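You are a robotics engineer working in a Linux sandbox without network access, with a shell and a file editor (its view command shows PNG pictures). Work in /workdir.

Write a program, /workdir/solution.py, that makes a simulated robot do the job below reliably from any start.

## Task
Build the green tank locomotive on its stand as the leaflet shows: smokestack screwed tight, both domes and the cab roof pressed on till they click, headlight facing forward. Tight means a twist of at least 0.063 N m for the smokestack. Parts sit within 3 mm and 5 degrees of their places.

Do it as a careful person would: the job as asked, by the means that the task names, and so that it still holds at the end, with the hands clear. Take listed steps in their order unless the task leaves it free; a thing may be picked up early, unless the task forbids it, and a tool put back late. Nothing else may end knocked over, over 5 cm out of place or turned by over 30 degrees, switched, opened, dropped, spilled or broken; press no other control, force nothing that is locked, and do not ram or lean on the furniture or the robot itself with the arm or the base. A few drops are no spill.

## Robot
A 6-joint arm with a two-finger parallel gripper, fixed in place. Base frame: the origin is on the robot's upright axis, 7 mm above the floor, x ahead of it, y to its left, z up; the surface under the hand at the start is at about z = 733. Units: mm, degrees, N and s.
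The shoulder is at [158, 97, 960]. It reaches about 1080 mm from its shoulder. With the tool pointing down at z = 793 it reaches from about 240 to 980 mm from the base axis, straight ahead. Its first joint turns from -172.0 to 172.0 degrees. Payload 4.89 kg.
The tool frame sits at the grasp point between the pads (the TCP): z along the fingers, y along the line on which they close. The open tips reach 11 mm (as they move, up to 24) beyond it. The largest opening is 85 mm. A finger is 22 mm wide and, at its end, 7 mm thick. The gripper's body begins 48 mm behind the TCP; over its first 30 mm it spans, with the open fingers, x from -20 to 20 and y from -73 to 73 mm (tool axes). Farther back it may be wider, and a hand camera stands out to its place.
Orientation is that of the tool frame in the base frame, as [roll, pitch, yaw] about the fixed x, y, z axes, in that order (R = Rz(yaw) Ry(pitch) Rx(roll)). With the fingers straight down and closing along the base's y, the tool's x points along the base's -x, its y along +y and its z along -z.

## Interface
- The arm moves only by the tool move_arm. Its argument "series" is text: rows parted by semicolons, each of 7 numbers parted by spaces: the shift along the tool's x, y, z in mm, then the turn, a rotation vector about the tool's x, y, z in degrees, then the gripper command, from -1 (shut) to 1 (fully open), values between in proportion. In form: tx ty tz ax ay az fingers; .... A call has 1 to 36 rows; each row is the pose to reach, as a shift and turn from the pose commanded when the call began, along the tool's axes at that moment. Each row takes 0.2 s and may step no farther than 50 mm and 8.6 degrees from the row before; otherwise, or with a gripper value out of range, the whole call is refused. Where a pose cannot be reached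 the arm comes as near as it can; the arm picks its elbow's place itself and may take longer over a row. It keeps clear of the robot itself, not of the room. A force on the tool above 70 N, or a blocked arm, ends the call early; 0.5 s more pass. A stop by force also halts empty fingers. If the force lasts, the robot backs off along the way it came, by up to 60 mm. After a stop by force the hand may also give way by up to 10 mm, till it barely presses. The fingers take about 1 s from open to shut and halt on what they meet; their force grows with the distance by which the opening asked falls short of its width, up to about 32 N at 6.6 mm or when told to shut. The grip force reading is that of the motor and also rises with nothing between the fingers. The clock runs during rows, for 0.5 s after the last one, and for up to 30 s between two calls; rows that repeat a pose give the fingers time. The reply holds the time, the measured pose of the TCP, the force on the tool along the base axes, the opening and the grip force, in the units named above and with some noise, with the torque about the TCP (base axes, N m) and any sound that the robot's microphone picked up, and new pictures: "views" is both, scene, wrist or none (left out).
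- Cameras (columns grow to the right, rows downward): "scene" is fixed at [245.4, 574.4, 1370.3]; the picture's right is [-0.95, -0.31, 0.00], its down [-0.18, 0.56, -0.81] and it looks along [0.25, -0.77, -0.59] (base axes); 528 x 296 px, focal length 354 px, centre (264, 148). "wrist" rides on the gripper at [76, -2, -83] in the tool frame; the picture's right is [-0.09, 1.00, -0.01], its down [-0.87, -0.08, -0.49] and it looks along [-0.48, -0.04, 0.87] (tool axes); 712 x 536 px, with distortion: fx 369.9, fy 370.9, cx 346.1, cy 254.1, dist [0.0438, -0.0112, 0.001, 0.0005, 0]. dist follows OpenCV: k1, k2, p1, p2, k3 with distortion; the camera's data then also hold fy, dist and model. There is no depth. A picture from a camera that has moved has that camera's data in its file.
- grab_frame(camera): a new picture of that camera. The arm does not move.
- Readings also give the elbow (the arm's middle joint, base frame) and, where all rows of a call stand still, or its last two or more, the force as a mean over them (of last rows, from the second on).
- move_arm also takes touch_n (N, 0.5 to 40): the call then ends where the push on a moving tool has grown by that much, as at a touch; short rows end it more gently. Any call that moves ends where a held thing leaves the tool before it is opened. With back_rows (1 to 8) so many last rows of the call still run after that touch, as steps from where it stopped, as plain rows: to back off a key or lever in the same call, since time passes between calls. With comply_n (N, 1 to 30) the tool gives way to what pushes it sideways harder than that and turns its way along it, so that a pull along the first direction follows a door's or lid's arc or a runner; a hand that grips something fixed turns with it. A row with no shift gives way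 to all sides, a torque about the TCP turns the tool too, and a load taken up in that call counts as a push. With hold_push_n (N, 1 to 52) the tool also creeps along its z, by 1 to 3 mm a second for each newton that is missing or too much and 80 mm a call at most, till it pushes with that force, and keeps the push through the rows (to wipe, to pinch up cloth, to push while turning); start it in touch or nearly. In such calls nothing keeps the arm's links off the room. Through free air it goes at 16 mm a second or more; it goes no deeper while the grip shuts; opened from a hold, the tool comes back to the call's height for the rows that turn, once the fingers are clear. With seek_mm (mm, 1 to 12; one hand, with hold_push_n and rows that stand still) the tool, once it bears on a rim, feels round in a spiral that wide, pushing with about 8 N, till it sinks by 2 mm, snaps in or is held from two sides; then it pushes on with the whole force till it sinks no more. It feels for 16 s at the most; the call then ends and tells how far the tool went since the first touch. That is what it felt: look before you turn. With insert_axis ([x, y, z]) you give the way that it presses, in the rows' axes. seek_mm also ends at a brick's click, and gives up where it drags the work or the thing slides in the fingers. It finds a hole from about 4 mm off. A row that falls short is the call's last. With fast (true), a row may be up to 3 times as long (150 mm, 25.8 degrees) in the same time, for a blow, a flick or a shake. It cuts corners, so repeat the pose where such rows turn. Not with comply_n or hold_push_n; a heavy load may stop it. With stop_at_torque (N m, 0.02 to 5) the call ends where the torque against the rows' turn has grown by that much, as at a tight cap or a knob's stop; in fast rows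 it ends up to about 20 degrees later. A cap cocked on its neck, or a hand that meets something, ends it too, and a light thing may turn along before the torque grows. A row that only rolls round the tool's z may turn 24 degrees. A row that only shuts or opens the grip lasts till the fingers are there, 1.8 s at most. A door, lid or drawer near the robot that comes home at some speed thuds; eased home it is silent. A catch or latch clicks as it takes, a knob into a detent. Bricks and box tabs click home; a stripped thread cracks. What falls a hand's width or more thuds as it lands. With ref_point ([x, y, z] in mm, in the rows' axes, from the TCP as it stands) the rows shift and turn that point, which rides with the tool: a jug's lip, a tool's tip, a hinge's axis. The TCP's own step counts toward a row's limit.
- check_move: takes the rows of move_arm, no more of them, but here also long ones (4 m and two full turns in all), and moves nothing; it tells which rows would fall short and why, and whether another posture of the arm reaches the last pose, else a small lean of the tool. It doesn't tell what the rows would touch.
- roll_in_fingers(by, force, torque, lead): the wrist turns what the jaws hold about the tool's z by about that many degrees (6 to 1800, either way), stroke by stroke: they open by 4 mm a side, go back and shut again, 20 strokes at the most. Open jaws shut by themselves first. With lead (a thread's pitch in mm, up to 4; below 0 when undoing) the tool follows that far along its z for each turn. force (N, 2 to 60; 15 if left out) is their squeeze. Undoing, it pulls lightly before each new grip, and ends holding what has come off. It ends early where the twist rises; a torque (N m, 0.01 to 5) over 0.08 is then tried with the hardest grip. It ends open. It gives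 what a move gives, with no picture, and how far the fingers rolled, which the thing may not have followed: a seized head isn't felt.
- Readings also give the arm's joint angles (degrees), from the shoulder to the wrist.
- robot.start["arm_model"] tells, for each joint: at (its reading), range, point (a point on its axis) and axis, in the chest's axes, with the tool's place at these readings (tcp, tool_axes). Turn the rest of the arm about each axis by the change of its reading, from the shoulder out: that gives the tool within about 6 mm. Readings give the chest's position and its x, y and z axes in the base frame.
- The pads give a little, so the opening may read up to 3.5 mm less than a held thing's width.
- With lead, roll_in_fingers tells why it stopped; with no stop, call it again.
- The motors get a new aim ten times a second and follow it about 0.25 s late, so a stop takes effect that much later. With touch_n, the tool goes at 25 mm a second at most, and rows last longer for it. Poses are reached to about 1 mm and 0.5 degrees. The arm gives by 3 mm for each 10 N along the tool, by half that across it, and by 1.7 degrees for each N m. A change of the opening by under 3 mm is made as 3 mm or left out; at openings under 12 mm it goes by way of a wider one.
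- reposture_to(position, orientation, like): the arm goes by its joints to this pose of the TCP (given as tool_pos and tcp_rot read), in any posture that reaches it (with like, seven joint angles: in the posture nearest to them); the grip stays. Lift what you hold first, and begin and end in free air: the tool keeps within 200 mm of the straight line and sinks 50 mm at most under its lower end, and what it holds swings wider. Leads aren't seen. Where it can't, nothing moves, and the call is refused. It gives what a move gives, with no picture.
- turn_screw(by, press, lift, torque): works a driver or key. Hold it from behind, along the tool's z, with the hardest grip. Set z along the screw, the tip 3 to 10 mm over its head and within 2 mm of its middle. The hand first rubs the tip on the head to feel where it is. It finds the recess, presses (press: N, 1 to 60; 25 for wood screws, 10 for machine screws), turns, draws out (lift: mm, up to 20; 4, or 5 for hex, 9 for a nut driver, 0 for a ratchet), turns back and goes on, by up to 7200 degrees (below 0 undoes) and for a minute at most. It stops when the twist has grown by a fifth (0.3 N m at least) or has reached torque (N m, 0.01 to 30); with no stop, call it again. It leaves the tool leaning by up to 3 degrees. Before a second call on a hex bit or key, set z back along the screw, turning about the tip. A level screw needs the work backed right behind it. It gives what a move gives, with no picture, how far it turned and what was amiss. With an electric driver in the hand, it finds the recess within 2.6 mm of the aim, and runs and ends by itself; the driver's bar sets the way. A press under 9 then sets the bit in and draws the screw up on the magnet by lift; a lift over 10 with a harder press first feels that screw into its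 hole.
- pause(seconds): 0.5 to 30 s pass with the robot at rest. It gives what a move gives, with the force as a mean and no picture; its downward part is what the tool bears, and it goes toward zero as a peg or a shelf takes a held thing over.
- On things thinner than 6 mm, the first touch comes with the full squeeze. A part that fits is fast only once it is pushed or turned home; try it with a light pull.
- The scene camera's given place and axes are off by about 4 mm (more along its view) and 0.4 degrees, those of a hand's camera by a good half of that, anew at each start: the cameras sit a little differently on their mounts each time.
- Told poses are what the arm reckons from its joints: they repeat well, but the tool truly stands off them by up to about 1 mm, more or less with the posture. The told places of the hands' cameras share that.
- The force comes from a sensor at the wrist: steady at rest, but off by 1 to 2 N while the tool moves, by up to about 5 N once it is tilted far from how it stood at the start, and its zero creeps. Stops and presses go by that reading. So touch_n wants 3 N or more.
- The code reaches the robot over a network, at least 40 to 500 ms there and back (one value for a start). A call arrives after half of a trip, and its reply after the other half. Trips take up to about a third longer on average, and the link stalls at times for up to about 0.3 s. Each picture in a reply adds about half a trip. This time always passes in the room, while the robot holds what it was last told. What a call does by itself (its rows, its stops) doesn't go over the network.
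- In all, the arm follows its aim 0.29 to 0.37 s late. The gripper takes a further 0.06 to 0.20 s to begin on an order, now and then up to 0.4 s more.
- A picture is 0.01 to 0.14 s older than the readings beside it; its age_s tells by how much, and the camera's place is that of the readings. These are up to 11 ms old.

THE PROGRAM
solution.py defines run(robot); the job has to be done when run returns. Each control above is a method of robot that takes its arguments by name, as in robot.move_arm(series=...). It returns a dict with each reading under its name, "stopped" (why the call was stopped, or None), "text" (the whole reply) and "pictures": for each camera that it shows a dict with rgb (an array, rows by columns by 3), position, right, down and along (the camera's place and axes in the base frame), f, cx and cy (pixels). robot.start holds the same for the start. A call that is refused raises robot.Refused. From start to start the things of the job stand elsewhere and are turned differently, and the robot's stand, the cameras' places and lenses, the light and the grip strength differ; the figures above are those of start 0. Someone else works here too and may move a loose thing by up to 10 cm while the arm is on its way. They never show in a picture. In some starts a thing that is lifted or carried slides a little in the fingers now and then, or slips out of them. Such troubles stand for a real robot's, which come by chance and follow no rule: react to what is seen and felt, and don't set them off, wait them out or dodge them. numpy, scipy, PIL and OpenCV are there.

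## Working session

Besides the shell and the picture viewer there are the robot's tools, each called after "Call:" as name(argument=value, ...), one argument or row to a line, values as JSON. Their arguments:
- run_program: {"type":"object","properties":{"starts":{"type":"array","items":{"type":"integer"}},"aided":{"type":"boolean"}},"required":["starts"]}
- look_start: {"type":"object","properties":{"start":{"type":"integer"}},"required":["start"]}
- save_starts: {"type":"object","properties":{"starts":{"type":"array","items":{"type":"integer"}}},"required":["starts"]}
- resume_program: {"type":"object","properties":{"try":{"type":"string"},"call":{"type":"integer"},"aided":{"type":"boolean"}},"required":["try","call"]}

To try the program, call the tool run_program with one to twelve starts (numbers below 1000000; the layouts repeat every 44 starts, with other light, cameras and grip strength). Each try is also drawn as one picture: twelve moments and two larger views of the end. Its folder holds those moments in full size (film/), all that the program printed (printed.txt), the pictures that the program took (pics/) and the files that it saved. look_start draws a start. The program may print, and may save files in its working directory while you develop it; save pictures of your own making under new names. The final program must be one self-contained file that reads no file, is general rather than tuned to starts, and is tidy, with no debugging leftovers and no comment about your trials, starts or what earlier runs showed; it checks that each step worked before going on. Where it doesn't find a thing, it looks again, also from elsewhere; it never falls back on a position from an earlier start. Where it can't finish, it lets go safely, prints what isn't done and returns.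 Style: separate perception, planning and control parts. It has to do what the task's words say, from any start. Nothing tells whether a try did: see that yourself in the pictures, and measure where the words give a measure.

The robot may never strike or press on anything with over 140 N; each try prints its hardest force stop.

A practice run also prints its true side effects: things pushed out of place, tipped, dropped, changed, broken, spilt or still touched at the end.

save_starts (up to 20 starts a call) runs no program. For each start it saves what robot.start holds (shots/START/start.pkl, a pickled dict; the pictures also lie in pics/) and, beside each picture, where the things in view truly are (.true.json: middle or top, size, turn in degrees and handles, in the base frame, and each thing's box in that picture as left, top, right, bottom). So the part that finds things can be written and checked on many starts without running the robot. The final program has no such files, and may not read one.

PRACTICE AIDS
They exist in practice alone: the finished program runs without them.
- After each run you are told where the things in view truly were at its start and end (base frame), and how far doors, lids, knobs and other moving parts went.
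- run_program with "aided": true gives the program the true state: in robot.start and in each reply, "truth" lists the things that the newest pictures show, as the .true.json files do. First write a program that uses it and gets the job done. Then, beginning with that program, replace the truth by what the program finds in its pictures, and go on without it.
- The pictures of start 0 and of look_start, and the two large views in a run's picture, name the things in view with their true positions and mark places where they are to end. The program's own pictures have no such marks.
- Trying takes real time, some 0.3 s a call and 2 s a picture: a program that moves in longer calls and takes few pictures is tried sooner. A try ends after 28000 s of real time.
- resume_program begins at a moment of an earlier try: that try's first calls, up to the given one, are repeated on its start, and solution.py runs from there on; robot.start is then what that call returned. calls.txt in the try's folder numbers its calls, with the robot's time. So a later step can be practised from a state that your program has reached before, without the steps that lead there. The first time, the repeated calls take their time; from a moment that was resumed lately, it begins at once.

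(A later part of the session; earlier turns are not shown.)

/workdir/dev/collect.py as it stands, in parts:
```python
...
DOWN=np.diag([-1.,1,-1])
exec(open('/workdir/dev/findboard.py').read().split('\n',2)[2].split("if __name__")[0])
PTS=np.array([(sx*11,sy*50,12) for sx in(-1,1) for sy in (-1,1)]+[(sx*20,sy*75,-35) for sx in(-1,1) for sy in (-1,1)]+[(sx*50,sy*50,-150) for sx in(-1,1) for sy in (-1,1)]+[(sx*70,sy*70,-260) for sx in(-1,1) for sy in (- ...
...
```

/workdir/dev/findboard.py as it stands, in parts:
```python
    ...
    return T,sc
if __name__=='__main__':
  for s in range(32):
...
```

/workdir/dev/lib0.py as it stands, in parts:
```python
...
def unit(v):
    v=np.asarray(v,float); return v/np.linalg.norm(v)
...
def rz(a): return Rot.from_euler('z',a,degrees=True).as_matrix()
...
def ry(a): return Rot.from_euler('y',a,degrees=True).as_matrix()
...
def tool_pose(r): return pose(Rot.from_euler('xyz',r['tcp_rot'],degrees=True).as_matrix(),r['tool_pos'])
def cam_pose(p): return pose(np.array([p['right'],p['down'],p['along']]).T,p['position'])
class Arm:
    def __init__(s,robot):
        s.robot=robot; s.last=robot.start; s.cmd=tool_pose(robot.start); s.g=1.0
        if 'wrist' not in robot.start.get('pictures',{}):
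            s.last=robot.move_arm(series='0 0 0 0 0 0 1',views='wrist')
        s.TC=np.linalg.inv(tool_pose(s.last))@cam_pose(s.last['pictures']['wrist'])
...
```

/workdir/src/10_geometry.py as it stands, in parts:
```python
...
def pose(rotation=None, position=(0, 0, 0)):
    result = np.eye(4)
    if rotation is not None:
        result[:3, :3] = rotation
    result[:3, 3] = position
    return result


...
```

Call:
run_program(
  starts=[7,3],
  aided=true,
)

```text
start 7: the program ran to its end; ended at 382 s after 189 calls; force stops 0; side effects: none; picture: runs/007_start7/film.png
truly, at the start (base frame, mm): red driving wheelset middle [748.0, -88.0, 755.0], turned -63.0 degrees; red driving wheelset middle [805.0, -232.0, 751.0], turned 66.0 degrees; red driving wheelset middle [638.0, -189.0, 755.0], turned 137.0 degrees; can motor middle [769.0, -265.0, 759.0], turned -148.0 degrees; cylinder block middle [790.0, -16.0, 751.0], turned 150.0 degrees; running board middle [617.0, -19.0, 752.0], turned 30.0 degrees; side tank middle [594.0, -222.0, 755.0], turned -78.0 degrees; side tank middle [850.0, -150.0, 755.0], turned 70.0 degrees; green boiler middle [646.0, -458.0, 764.0], turned 65.0 degrees; green cab middle [462.0, -251.0, 764.0], turned 9.0 degrees; coal bunker middle [421.0, -332.0, 754.0], turned 118.0 degrees; cab roof middle [457.0, -636.0, 746.0], turned -32.0 degrees
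truly, at the end (base frame, mm): red driving wheelset middle [748.0, -88.0, 755.0], turned -63.0 degrees; red driving wheelset middle [805.0, -232.0, 751.0], turned 66.0 degrees; red driving wheelset middle [638.0, -189.0, 755.0], turned 137.0 degrees; can motor middle [769.0, -265.0, 759.0], turned -148.0 degrees; cylinder block middle [790.0, -16.0, 751.0], turned 150.0 degrees; running board middle [617.0, -19.0, 752.0], turned 30.0 degrees; side tank middle [594.0, -222.0, 755.0], turned -78.0 degrees; side tank middle [850.0, -150.0, 755.0], turned 70.0 degrees; green boiler middle [646.0, -458.0, 764.0], turned 65.0 degrees; green cab middle [462.0, -251.0, 764.0], turned 9.0 degrees; coal bunker middle [487.0, -332.0, 754.0], turned 118.0 degrees; cab roof middle [457.0, -636.0, 746.0], turned -32.0 degrees; tank locomotive kit board middle [614.0, -267.0, 740.0], turned -122.0 degrees; locomotive frame stand middle [654.0, -293.0, 770.0], turned -122.0 degrees
94 216.53474974632263

start 3: the program ran to its end; ended at 423 s after 199 calls; force stops 0; side effects: none; picture: runs/007_start3/film.png
truly, at the start (base frame, mm): red driving wheelset middle [694.0, 18.0, 752.0], turned 159.0 degrees; red driving wheelset middle [633.0, 64.0, 752.0], turned 118.0 degrees; red driving wheelset middle [599.0, -12.0, 752.0], turned 166.0 degrees; can motor middle [586.0, -85.0, 755.0], turned 94.0 degrees; cylinder block middle [761.0, -64.0, 748.0], turned 73.0 degrees; running board middle [500.0, -265.0, 749.0], turned 64.0 degrees; side tank middle [374.0, -289.0, 752.0], turned -152.0 degrees; side tank middle [456.0, -128.0, 748.0], turned -82.0 degrees; green boiler middle [565.0, -458.0, 761.0], turned 51.0 degrees; green cab middle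 [669.0, -322.0, 761.0], turned 7.0 degrees; coal bunker middle [375.0, -650.0, 743.0], turned 82.0 degrees; red headlight middle [382.0, -353.0, 746.0], turned 127.0 degrees; cab roof middle [391.0, -483.0, 746.0], turned 1.0 degrees; smokestack middle [339.0, -343.0, 746.0], turned 73.0 degrees; green sand dome middle [514.0, -93.0, 746.0], turned 83.0 degrees; brass steam dome middle [396.0, -203.0, 739.0], turned -134.0 degrees
truly, at the end (base frame, mm): red driving wheelset middle [694.0, 18.0, 752.0], turned 159.0 degrees; red driving wheelset middle [633.0, 64.0, 752.0], turned 118.0 degrees; red driving wheelset middle [599.0, -12.0, 752.0], turned 166.0 degrees; can motor middle [586.0, -85.0, 755.0], turned 94.0 degrees; cylinder block middle [761.0, -64.0, 748.0], turned 73.0 degrees; running board middle [500.0, -265.0, 749.0], turned 64.0 degrees; side tank middle [374.0, -289.0, 752.0], turned -152.0 degrees; side tank middle [456.0, -128.0, 748.0], turned -82.0 degrees; green boiler middle [565.0, -458.0, 761.0], turned 51.0 degrees; green cab middle [669.0, -322.0, 761.0], turned 7.0 degrees; coal bunker middle [375.0, -650.0, 743.0], turned 82.0 degrees; smokestack middle [339.0, -343.0, 746.0], turned 73.0 degrees; locomotive frame stand middle [585.0, -302.0, 767.0], turned -126.0 degrees; tank locomotive kit board middle [548.0, -274.0, 737.0], turned -126.0 degrees; tank locomotive leaflet middle [806.0, -440.0, 863.0], turned -130.0 degrees
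101 239.7110297679901
```

```bash
cd /workdir; ls runs; head -c 1500 runs/*start7/log.txt; grep short runs/*start7/log.txt runs/*start3/log.txt | cut -c1-450 | head -5
```

```text
002_start1
004_start0
005_start0
006_start0
007_start3
007_start7
survey 0.16 {'stopped': None, 'text': 'every row is in reach', 'every row is in reach': '', 'truth': [{'name': 'red driving wheelset', 'centre': [748.0, -88.0, 755.0], 'size': [27.0, 36.0, 27.0], 'yaw': -63.0, 'tilt': 7, 'foot_top_z': [740.0, 770.0]}, {'name': 'red driving wheelset', 'centre': [805.0, -232.0, 751.0], 'size': [27.0, 36.0, 27.0], 'yaw': 66.0, 'tilt': 40, 'foot_top_z': [728.0, 774.0]}, {'name': 'red driving wheelset', 'centre': [638.0, -189.0, 755.0], 'size': [27.0, 36.0, 27.0], 'yaw': 137.0, 'tilt': 7, 'foot_top_z': [740.0, 770.0]}, {'name': 'can motor', 'centre': [769.0, -265.0, 759.0], 'size': [15.0, 15.0, 33.0], 'yaw': -148.0, 'tilt': 0, 'foot_top_z': [742.0, 775.0]}, {'name': 'cylinder block', 'centre': [790.0, -16.0, 751.0], 'size': [18.0, 54.0, 19.0], 'yaw': 150.0, 'tilt': 0, 'foot_top_z': [742.0, 761.0]}, {'name': 'running board', 'centre': [617.0, -19.0, 752.0], 'size': [203.0, 55.0, 21.0], 'yaw': 30.0, 'tilt': 0, 'foot_top_z': [742.0, 763.0]}, {'name': 'side tank', 'centre': [594.0, -222.0, 755.0], 'size': [54.0, 11.0, 26.0], 'yaw': -78.0, 'tilt': 0, 'foot_top_z': [742.0, 768.0]}, {'name': 'side tank', 'centre': [850.0, -150.0, 755.0], 'size': [54.0, 11.0, 26.0], 'yaw': 70.0, 'tilt': 0, 'foot_top_z': [742.0, 768.0]}, {'name': 'green boiler', 'centre': [646.0, -458.0, 764.0], 'size': [119.0, 33.0, 44.0], 'yaw': 65.0, 'tilt': 0, 'foot_top_z': [742.0, 786.0]}, {'name': 'green cab', 'centre': [462.0, -251.0, 764.0], 'size': [36.0, 54.0, 44.0], 'yaw': 9.0, runs/007_start7/log.txt:red driving wheelset 0.18 {'stopped':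 None, 'text': 'would fall short: row 14, 15, 16, 17, 18, 19 (row 14: joint 6 at its end (1 is at the shoulder); short by 3.0 mm and 105.0 degrees; another posture of the arm reaches the last pose)', 'would fall short': 'row 14, 15, 16, 17, 18, 19 (row 14: joint 6 at its end (1 is at the shoulder); short by 3.0 mm and 105.0 degrees; another posture of the arm reaches the last pose)', 't
runs/007_start7/log.txt:red driving wheelset 0.15 {'stopped': None, 'text': 'would fall short: row 25, 26, 27, 28, 29, 30, 31, 32 (row 25: joint 6 at its end (1 is at the shoulder); short by 2.0 mm and 110.0 degrees; another posture of the arm reaches the last pose)', 'would fall short': 'row 25, 26, 27, 28, 29, 30, 31, 32 (row 25: joint 6 at its end (1 is at the shoulder); short by 2.0 mm and 110.0 degrees; another posture of the arm reaches the
runs/007_start7/log.txt:can motor 0.18 {'stopped': None, 'text': 'would fall short: row 27, 28, 29, 30, 31, 32, 33, 34, 35, 36 (row 27: joint 6 at its end (1 is at the shoulder); short by 2.0 mm and 114.0 degrees; another posture of the arm reaches the last pose)', 'would fall short': 'row 27, 28, 29, 30, 31, 32, 33, 34, 35, 36 (row 27: joint 6 at its end (1 is at the shoulder); short by 2.0 mm and 114.0 degrees; another posture of the arm reache
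runs/007_start7/log.txt:can motor 0.15 {'stopped': None, 'text': 'would fall short: row 25, 26, 27, 28, 29, 30, 31 (row 25: joint 6 at its end (1 is at the shoulder); short by 2.0 mm and 118.0 degrees; another posture of the arm reaches the last pose)', 'would fall short': 'row 25, 26, 27, 28, 29, 30, 31 (row 25: joint 6 at its end (1 is at the shoulder); short by 2.0 mm and 118.0 degrees; another posture of the arm reaches the last pose)', 'trut
runs/007_start7/log.txt:smokestack 0.18 {'stopped': None, 'text': 'would fall short: row 16, 17, 18, 19 (row 16: joint 6 at its end (1 is at the shoulder); short by 3.0 mm and 79.0 degrees; another posture of the arm reaches the last pose)', 'would fall short': 'row 16, 17, 18, 19 (row 16: joint 6 at its end (1 is at the shoulder); short by 3.0 mm and 79.0 degrees; another posture of the arm reaches the last pose)', 'truth': [{'name': 'red drivin
```

```bash
cd /workdir && cat > dev/view0.py <<'E'
import sys; sys.path.insert(0,'/workdir/dev')
from lib0 import *
def proj(p,P):
    T=np.linalg.inv(cam_pose(p)); Q=np.atleast_2d(P)@T[:3,:3].T+T[:3,3]
    K=np.array([[p['f'],0,p['cx']],[0,p['fy'],p['cy']],[0,0,1]])
    return cv2.projectPoints(Q,np.zeros(3),np.zeros(3),K,p['dist'])[0][:,0]
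def crop(p,c,half,n):
    C=cam_pose(p); z=unit(c-C[:3,3]); d=np.linalg.norm(c-C[:3,3])
    x=unit(np.cross(z,[0,0,1])) if abs(z[2])<0.97 else unit(np.cross(-C[:3,1],z)); y=np.cross(z,x)
    g=np.linspace(-half,half,n); P=c+g[None,:,None]*x+g[:,None,None]*y
    uv=proj(p,P.reshape(-1,3)).reshape(n,n,2).astype(np.float32)
    im=cv2.remap(p['rgb'][:,:,::-1].copy(),uv[...,0],uv[...,1],cv2.INTER_CUBIC)
    return (255*np.clip(im/215,0,1)**0.75).astype(np.uint8)
if __name__=='__main__':
    data=pickle.load(open('/workdir/runs/007_start7/data.pkl','rb'))['data']+pickle.load(open('/workdir/runs/007_start3/data.pkl','rb'))['data']
    import collections
    print(collections.Counter(d['name'] for d in data))
    def pick(nm,angles):
        L=[]
        for a,el in angles:
            def cost(d):
                o=d['target']; v=rz(-o['yaw'])@(d['r']['pictures']['wrist']['position']-o['centre'])
                w=rz(a)@ry(-el)@[1,0,0]
                return -unit(v)@w+np.linalg.norm(v)/600+(o['tilt']>10)*0.3
            d=min([d for d in data if d['name']==nm],key=cost); o=d['target']
            v=rz(-o['yaw'])@(d['r']['pictures']['wrist']['position']-o['centre'])
            n=SZ; im=crop(d['r']['pictures']['wrist'],np.array(o['centre']),np.linalg.norm(o['size'])*0.52,n)
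            cv2.putText(im,'az%d el%d'%(np.degrees(np.arctan2(v[1],v[0])),np.degrees(np.arcsin(unit(v)[2]))),(3,15),0,0.5,(255,0,0),1); L.append(im)
        return L
    SZ=300
    rows=[np.hstack(pick(nm,[(0,20),(90,20),(180,20),(270,20),(0,90)])) for nm in ('green cab','coal bunker','red headlight','cab roof')]
    rows.append(np.hstack(pick('smokestack',[(0,20),(180,20),(0,90)])+pick('green sand dome',[(0,10)])+pick('brass steam dome',[(0,10)])))
    cv2.imwrite('/workdir/tmp/p0.jpg',np.vstack(rows))
    SZ=520
    cv2.imwrite('/workdir/tmp/p1.jpg',np.vstack([np.hstack(pick(nm,[(0,20),(90,20),(0,90)])) for nm in ('green boiler','running board')]))
    print([(d['w'],d['r']['width'],d['r']['finger_force']) for d in data if d['name']=='hand'])
    print([o for o in data[-1]['r']['truth']+data[-9]['r']['truth'] if 'locom' in o['name']], {str(o) for d in data for o in d['r']['truth'] if 'leaflet' in o['name']})
E
python3 dev/view0.py; grep "^(" runs/007_start7/log.txt | cut -c1-45 | head -12;  grep -v "^(" runs/007_start*/log.txt | grep -v "every row" | grep -v "joint 6" | cut -c1-250
```

```text
Counter({'red driving wheelset': 25, 'stand': 24, 'side tank': 18, 'survey': 16, 'hand': 14, 'running board': 10, 'green cab': 10, 'green boiler': 10, 'brass steam dome': 10, 'green sand dome': 10, 'cylinder block': 9, 'smokestack': 9, 'cab roof': 9, 'can motor': 7, 'coal bunker': 7, 'red headlight': 7})
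[(85, 85.1, 0.1), (70, 70.4, 0.1), (55, 55.2, 0.0), (40, 40.5, 0.0), (25, 25.3, 0.0), (12, 12.3, 0.0), (0, 0.0, 59.7), (85, 85.3, 0.1), (70, 70.5, 0.1), (55, 55.1, 0.1), (40, 40.3, 0.0), (25, 25.2, 0.0), (12, 12.5, 0.0), (0, 0.0, 64.0)]
[{'name': 'locomotive frame stand', 'centre': [585.0, -302.0, 767.0], 'size': [221.0, 71.0, 55.0], 'yaw': -126.0, 'tilt': 0, 'foot_top_z': [739.0, 794.0]}, {'name': 'tank locomotive kit board', 'centre': [548.0, -274.0, 737.0], 'size': [749.0, 290.0, 14.0], 'yaw': -126.0, 'tilt': 0, 'foot_top_z': [731.0, 744.0]}, {'name': 'locomotive frame stand', 'centre': [585.0, -302.0, 767.0], 'size': [221.0, 71.0, 55.0], 'yaw': -126.0, 'tilt': 0, 'foot_top_z': [739.0, 794.0]}, {'name': 'tank locomotive kit board', 'centre': [548.0, -274.0, 737.0], 'size': [749.0, 290.0, 14.0], 'yaw': -126.0, 'tilt': 0, 'foot_top_z': [731.0, 744.0]}] {"{'name': 'tank locomotive leaflet', 'centre': [806.0, -440.0, 863.0], 'size': [420.0, 193.0, 265.0], 'yaw': -130.0, 'tilt': 0, 'foot_top_z': [731.0, 996.0]}", "{'name': 'tank locomotive leaflet', 'centre': [798.0, -483.0, 866.0], 'size': [420.0, 193.0, 265.0], 'yaw': -122.0, 'tilt': 0, 'foot_top_z': [733.0, 999.0]}"}
(0.56977799688999, 0.22360677504447465) [-6.8
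(1.485835294237311, 0.24487766449622805) [-27
(0.7954722069493418, 0.3743054840233568) [-51
(0.7128732031686232, 0.5656848505545163) [-71
(0.4129244394517247, 0.2998835205644748) [-63
(0.4154391753723662, 0.3315834614235974) [-47
(1.0857864916518702, 0.24487766449325135) [-2
(1.0128389410107084, 0.4896124812311895) [-12
(1.0668210069837352, 0.14142134726121763) [-3
(0.540840062845603, 0.14142134726121763) [-33
(0.610820325728426, 0.36490696554325186) [-42
(0.5210467128350458, 0.2236067750412148) [-45
```

View /workdir/tmp/p0.jpg

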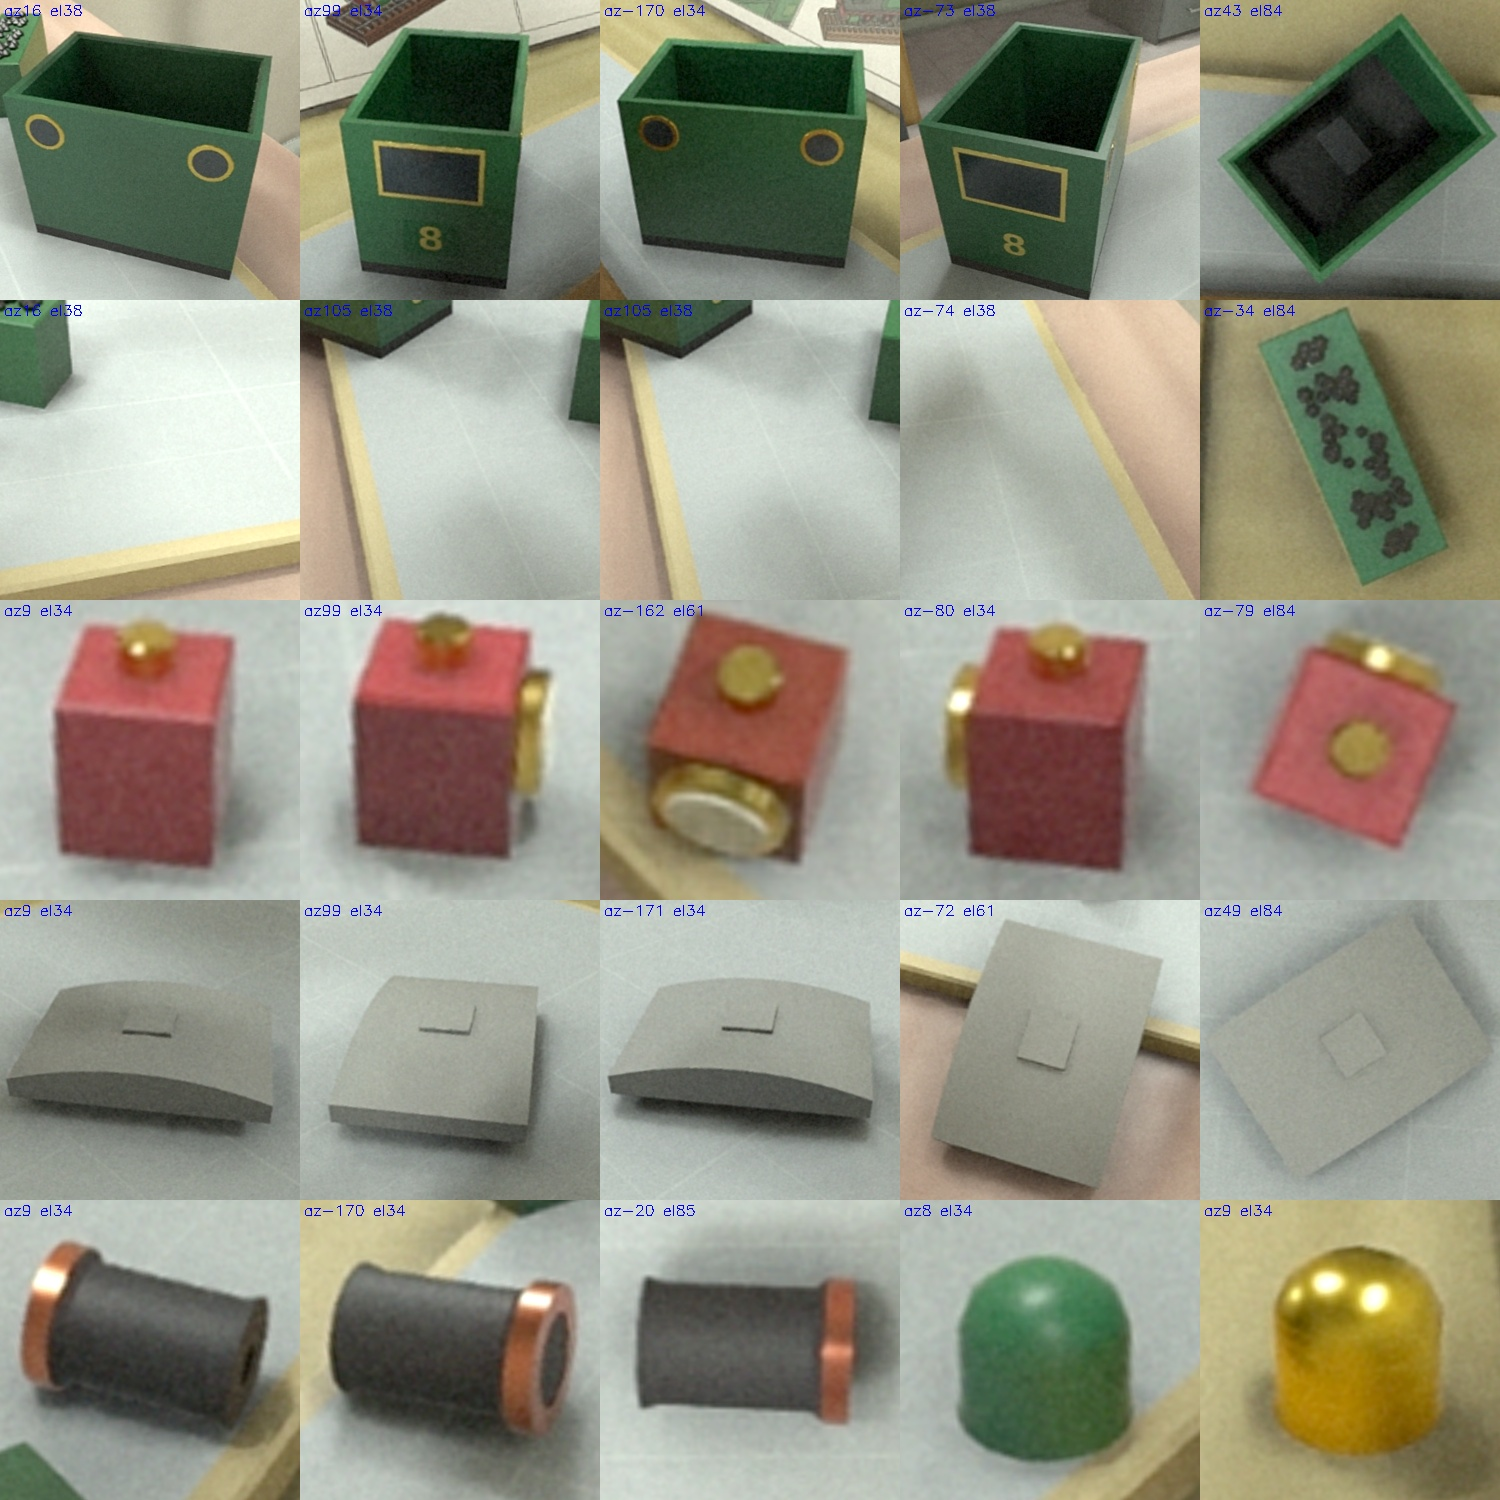

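View /workdir/tmp/p1.jpg

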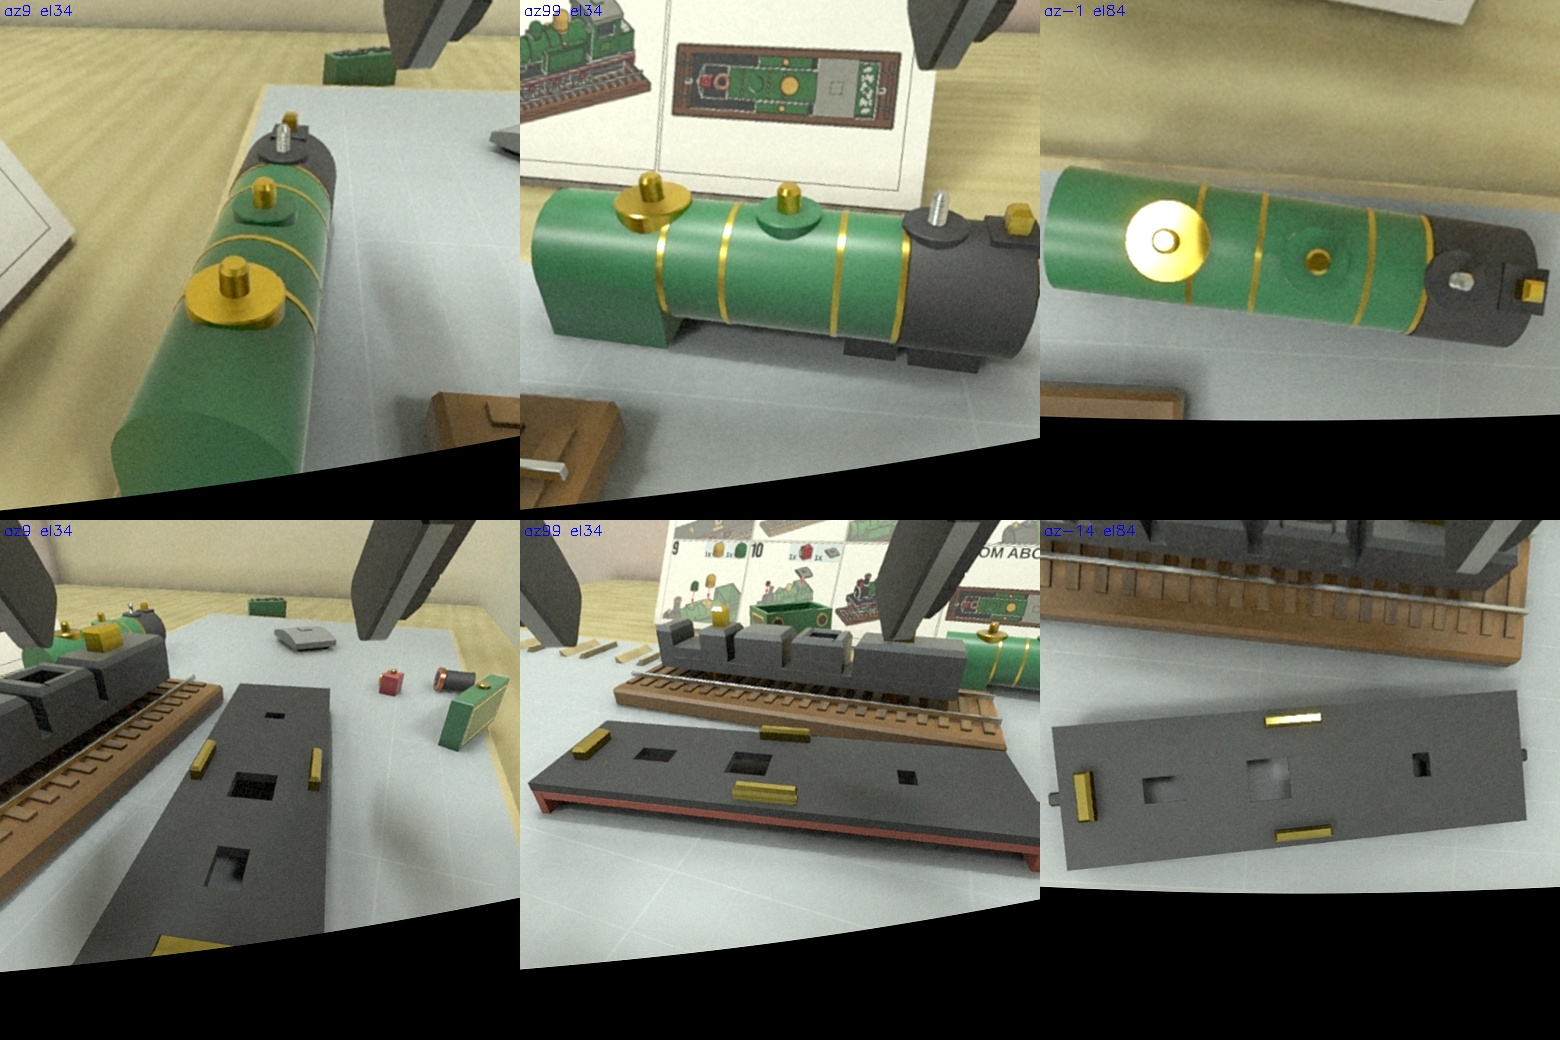

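```bash
cd /workdir && cat > dev/ortho.py <<'E'
from view0 import *
def ortho(p,T,s,axis,val,r1,r2,res):
    a=np.arange(r1[0],r1[1],1/res); b=np.arange(r2[1],r2[0],-1/res); A,B=np.meshgrid(a,b); C=np.full_like(A,val)
    P=np.stack({'z':(A,B,C),'y':(A,C,B),'x':(C,A,B)}[axis],-1)*s@T[:3,:3].T+T[:3,3]
    uv=proj(p,P.reshape(-1,3)).reshape(*A.shape,2).astype(np.float32)
    im=cv2.remap(p['rgb'][:,:,::-1].copy(),uv[...,0],uv[...,1],cv2.INTER_CUBIC)
    im=(255*np.clip(im/170,0,1)**0.7).astype(np.uint8)
    for x in range(-400,401,10):
        for y in range(-400,401,10):
            u,v=int((x-r1[0])*res),int((r2[1]-y)*res)
            cv2.drawMarker(im,(u,v),(255,0,0),cv2.MARKER_CROSS,5)
        cv2.putText(im,str(x),(int((x-r1[0])*res)-10,12),0,0.4,(0,0,255),1)
        cv2.putText(im,str(x),(0,int((r2[1]-x)*res)+4),0,0.4,(0,0,255),1)
    return im
if __name__=='__main__':
    data=pickle.load(open('/workdir/runs/007_start3/data.pkl','rb'))['data']; s=0.936
    st=[d['r']['pictures']['wrist'] for d in data if d['name']=='stand']
    T=pose(rz(54),[585,-302,739.3])
    L=[ortho(st[0],T,s,'z',45,(-125,125),(-20,20),7),np.hstack([ortho(st[3],T,s,'y',12,(-125,0),(5,70),7),ortho(st[4],T,s,'y',12,(0,125),(5,70),7)]),ortho(st[0],T,s,'z',10,(-125,125),(0,45),7)]
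    rb=[d['r']['pictures']['wrist'] for d in data if d['name']=='running board']
    T=pose(rz(244),[500,-265,739.3]); L.append(ortho(rb[-1],T,s,'z',17,(-125,125),(-33,33),7))
    bo=[d['r']['pictures']['wrist'] for d in data if d['name']=='green boiler']
    T=pose(rz(231),[565,-458,739.3]); 
    side=max(bo,key=lambda p:abs((p['position']-T[:3,3])@T[:3,1]))
    print((side['position']-T[:3,3])@T[:3,:3])
    L.append(np.hstack([ortho(side,T,s,'y',0,(-65,65),(-15,55),7),ortho(bo[-1],T,s,'z',38,(-55,65),(-35,35),7)]))
    cv2.imwrite('/workdir/tmp/a.jpg',np.vstack([l[:,:1750] for l in L]))
E
cd dev && python3 ortho.py
```

```text
[  18.05607614 -105.56182129   95.2       ]
```

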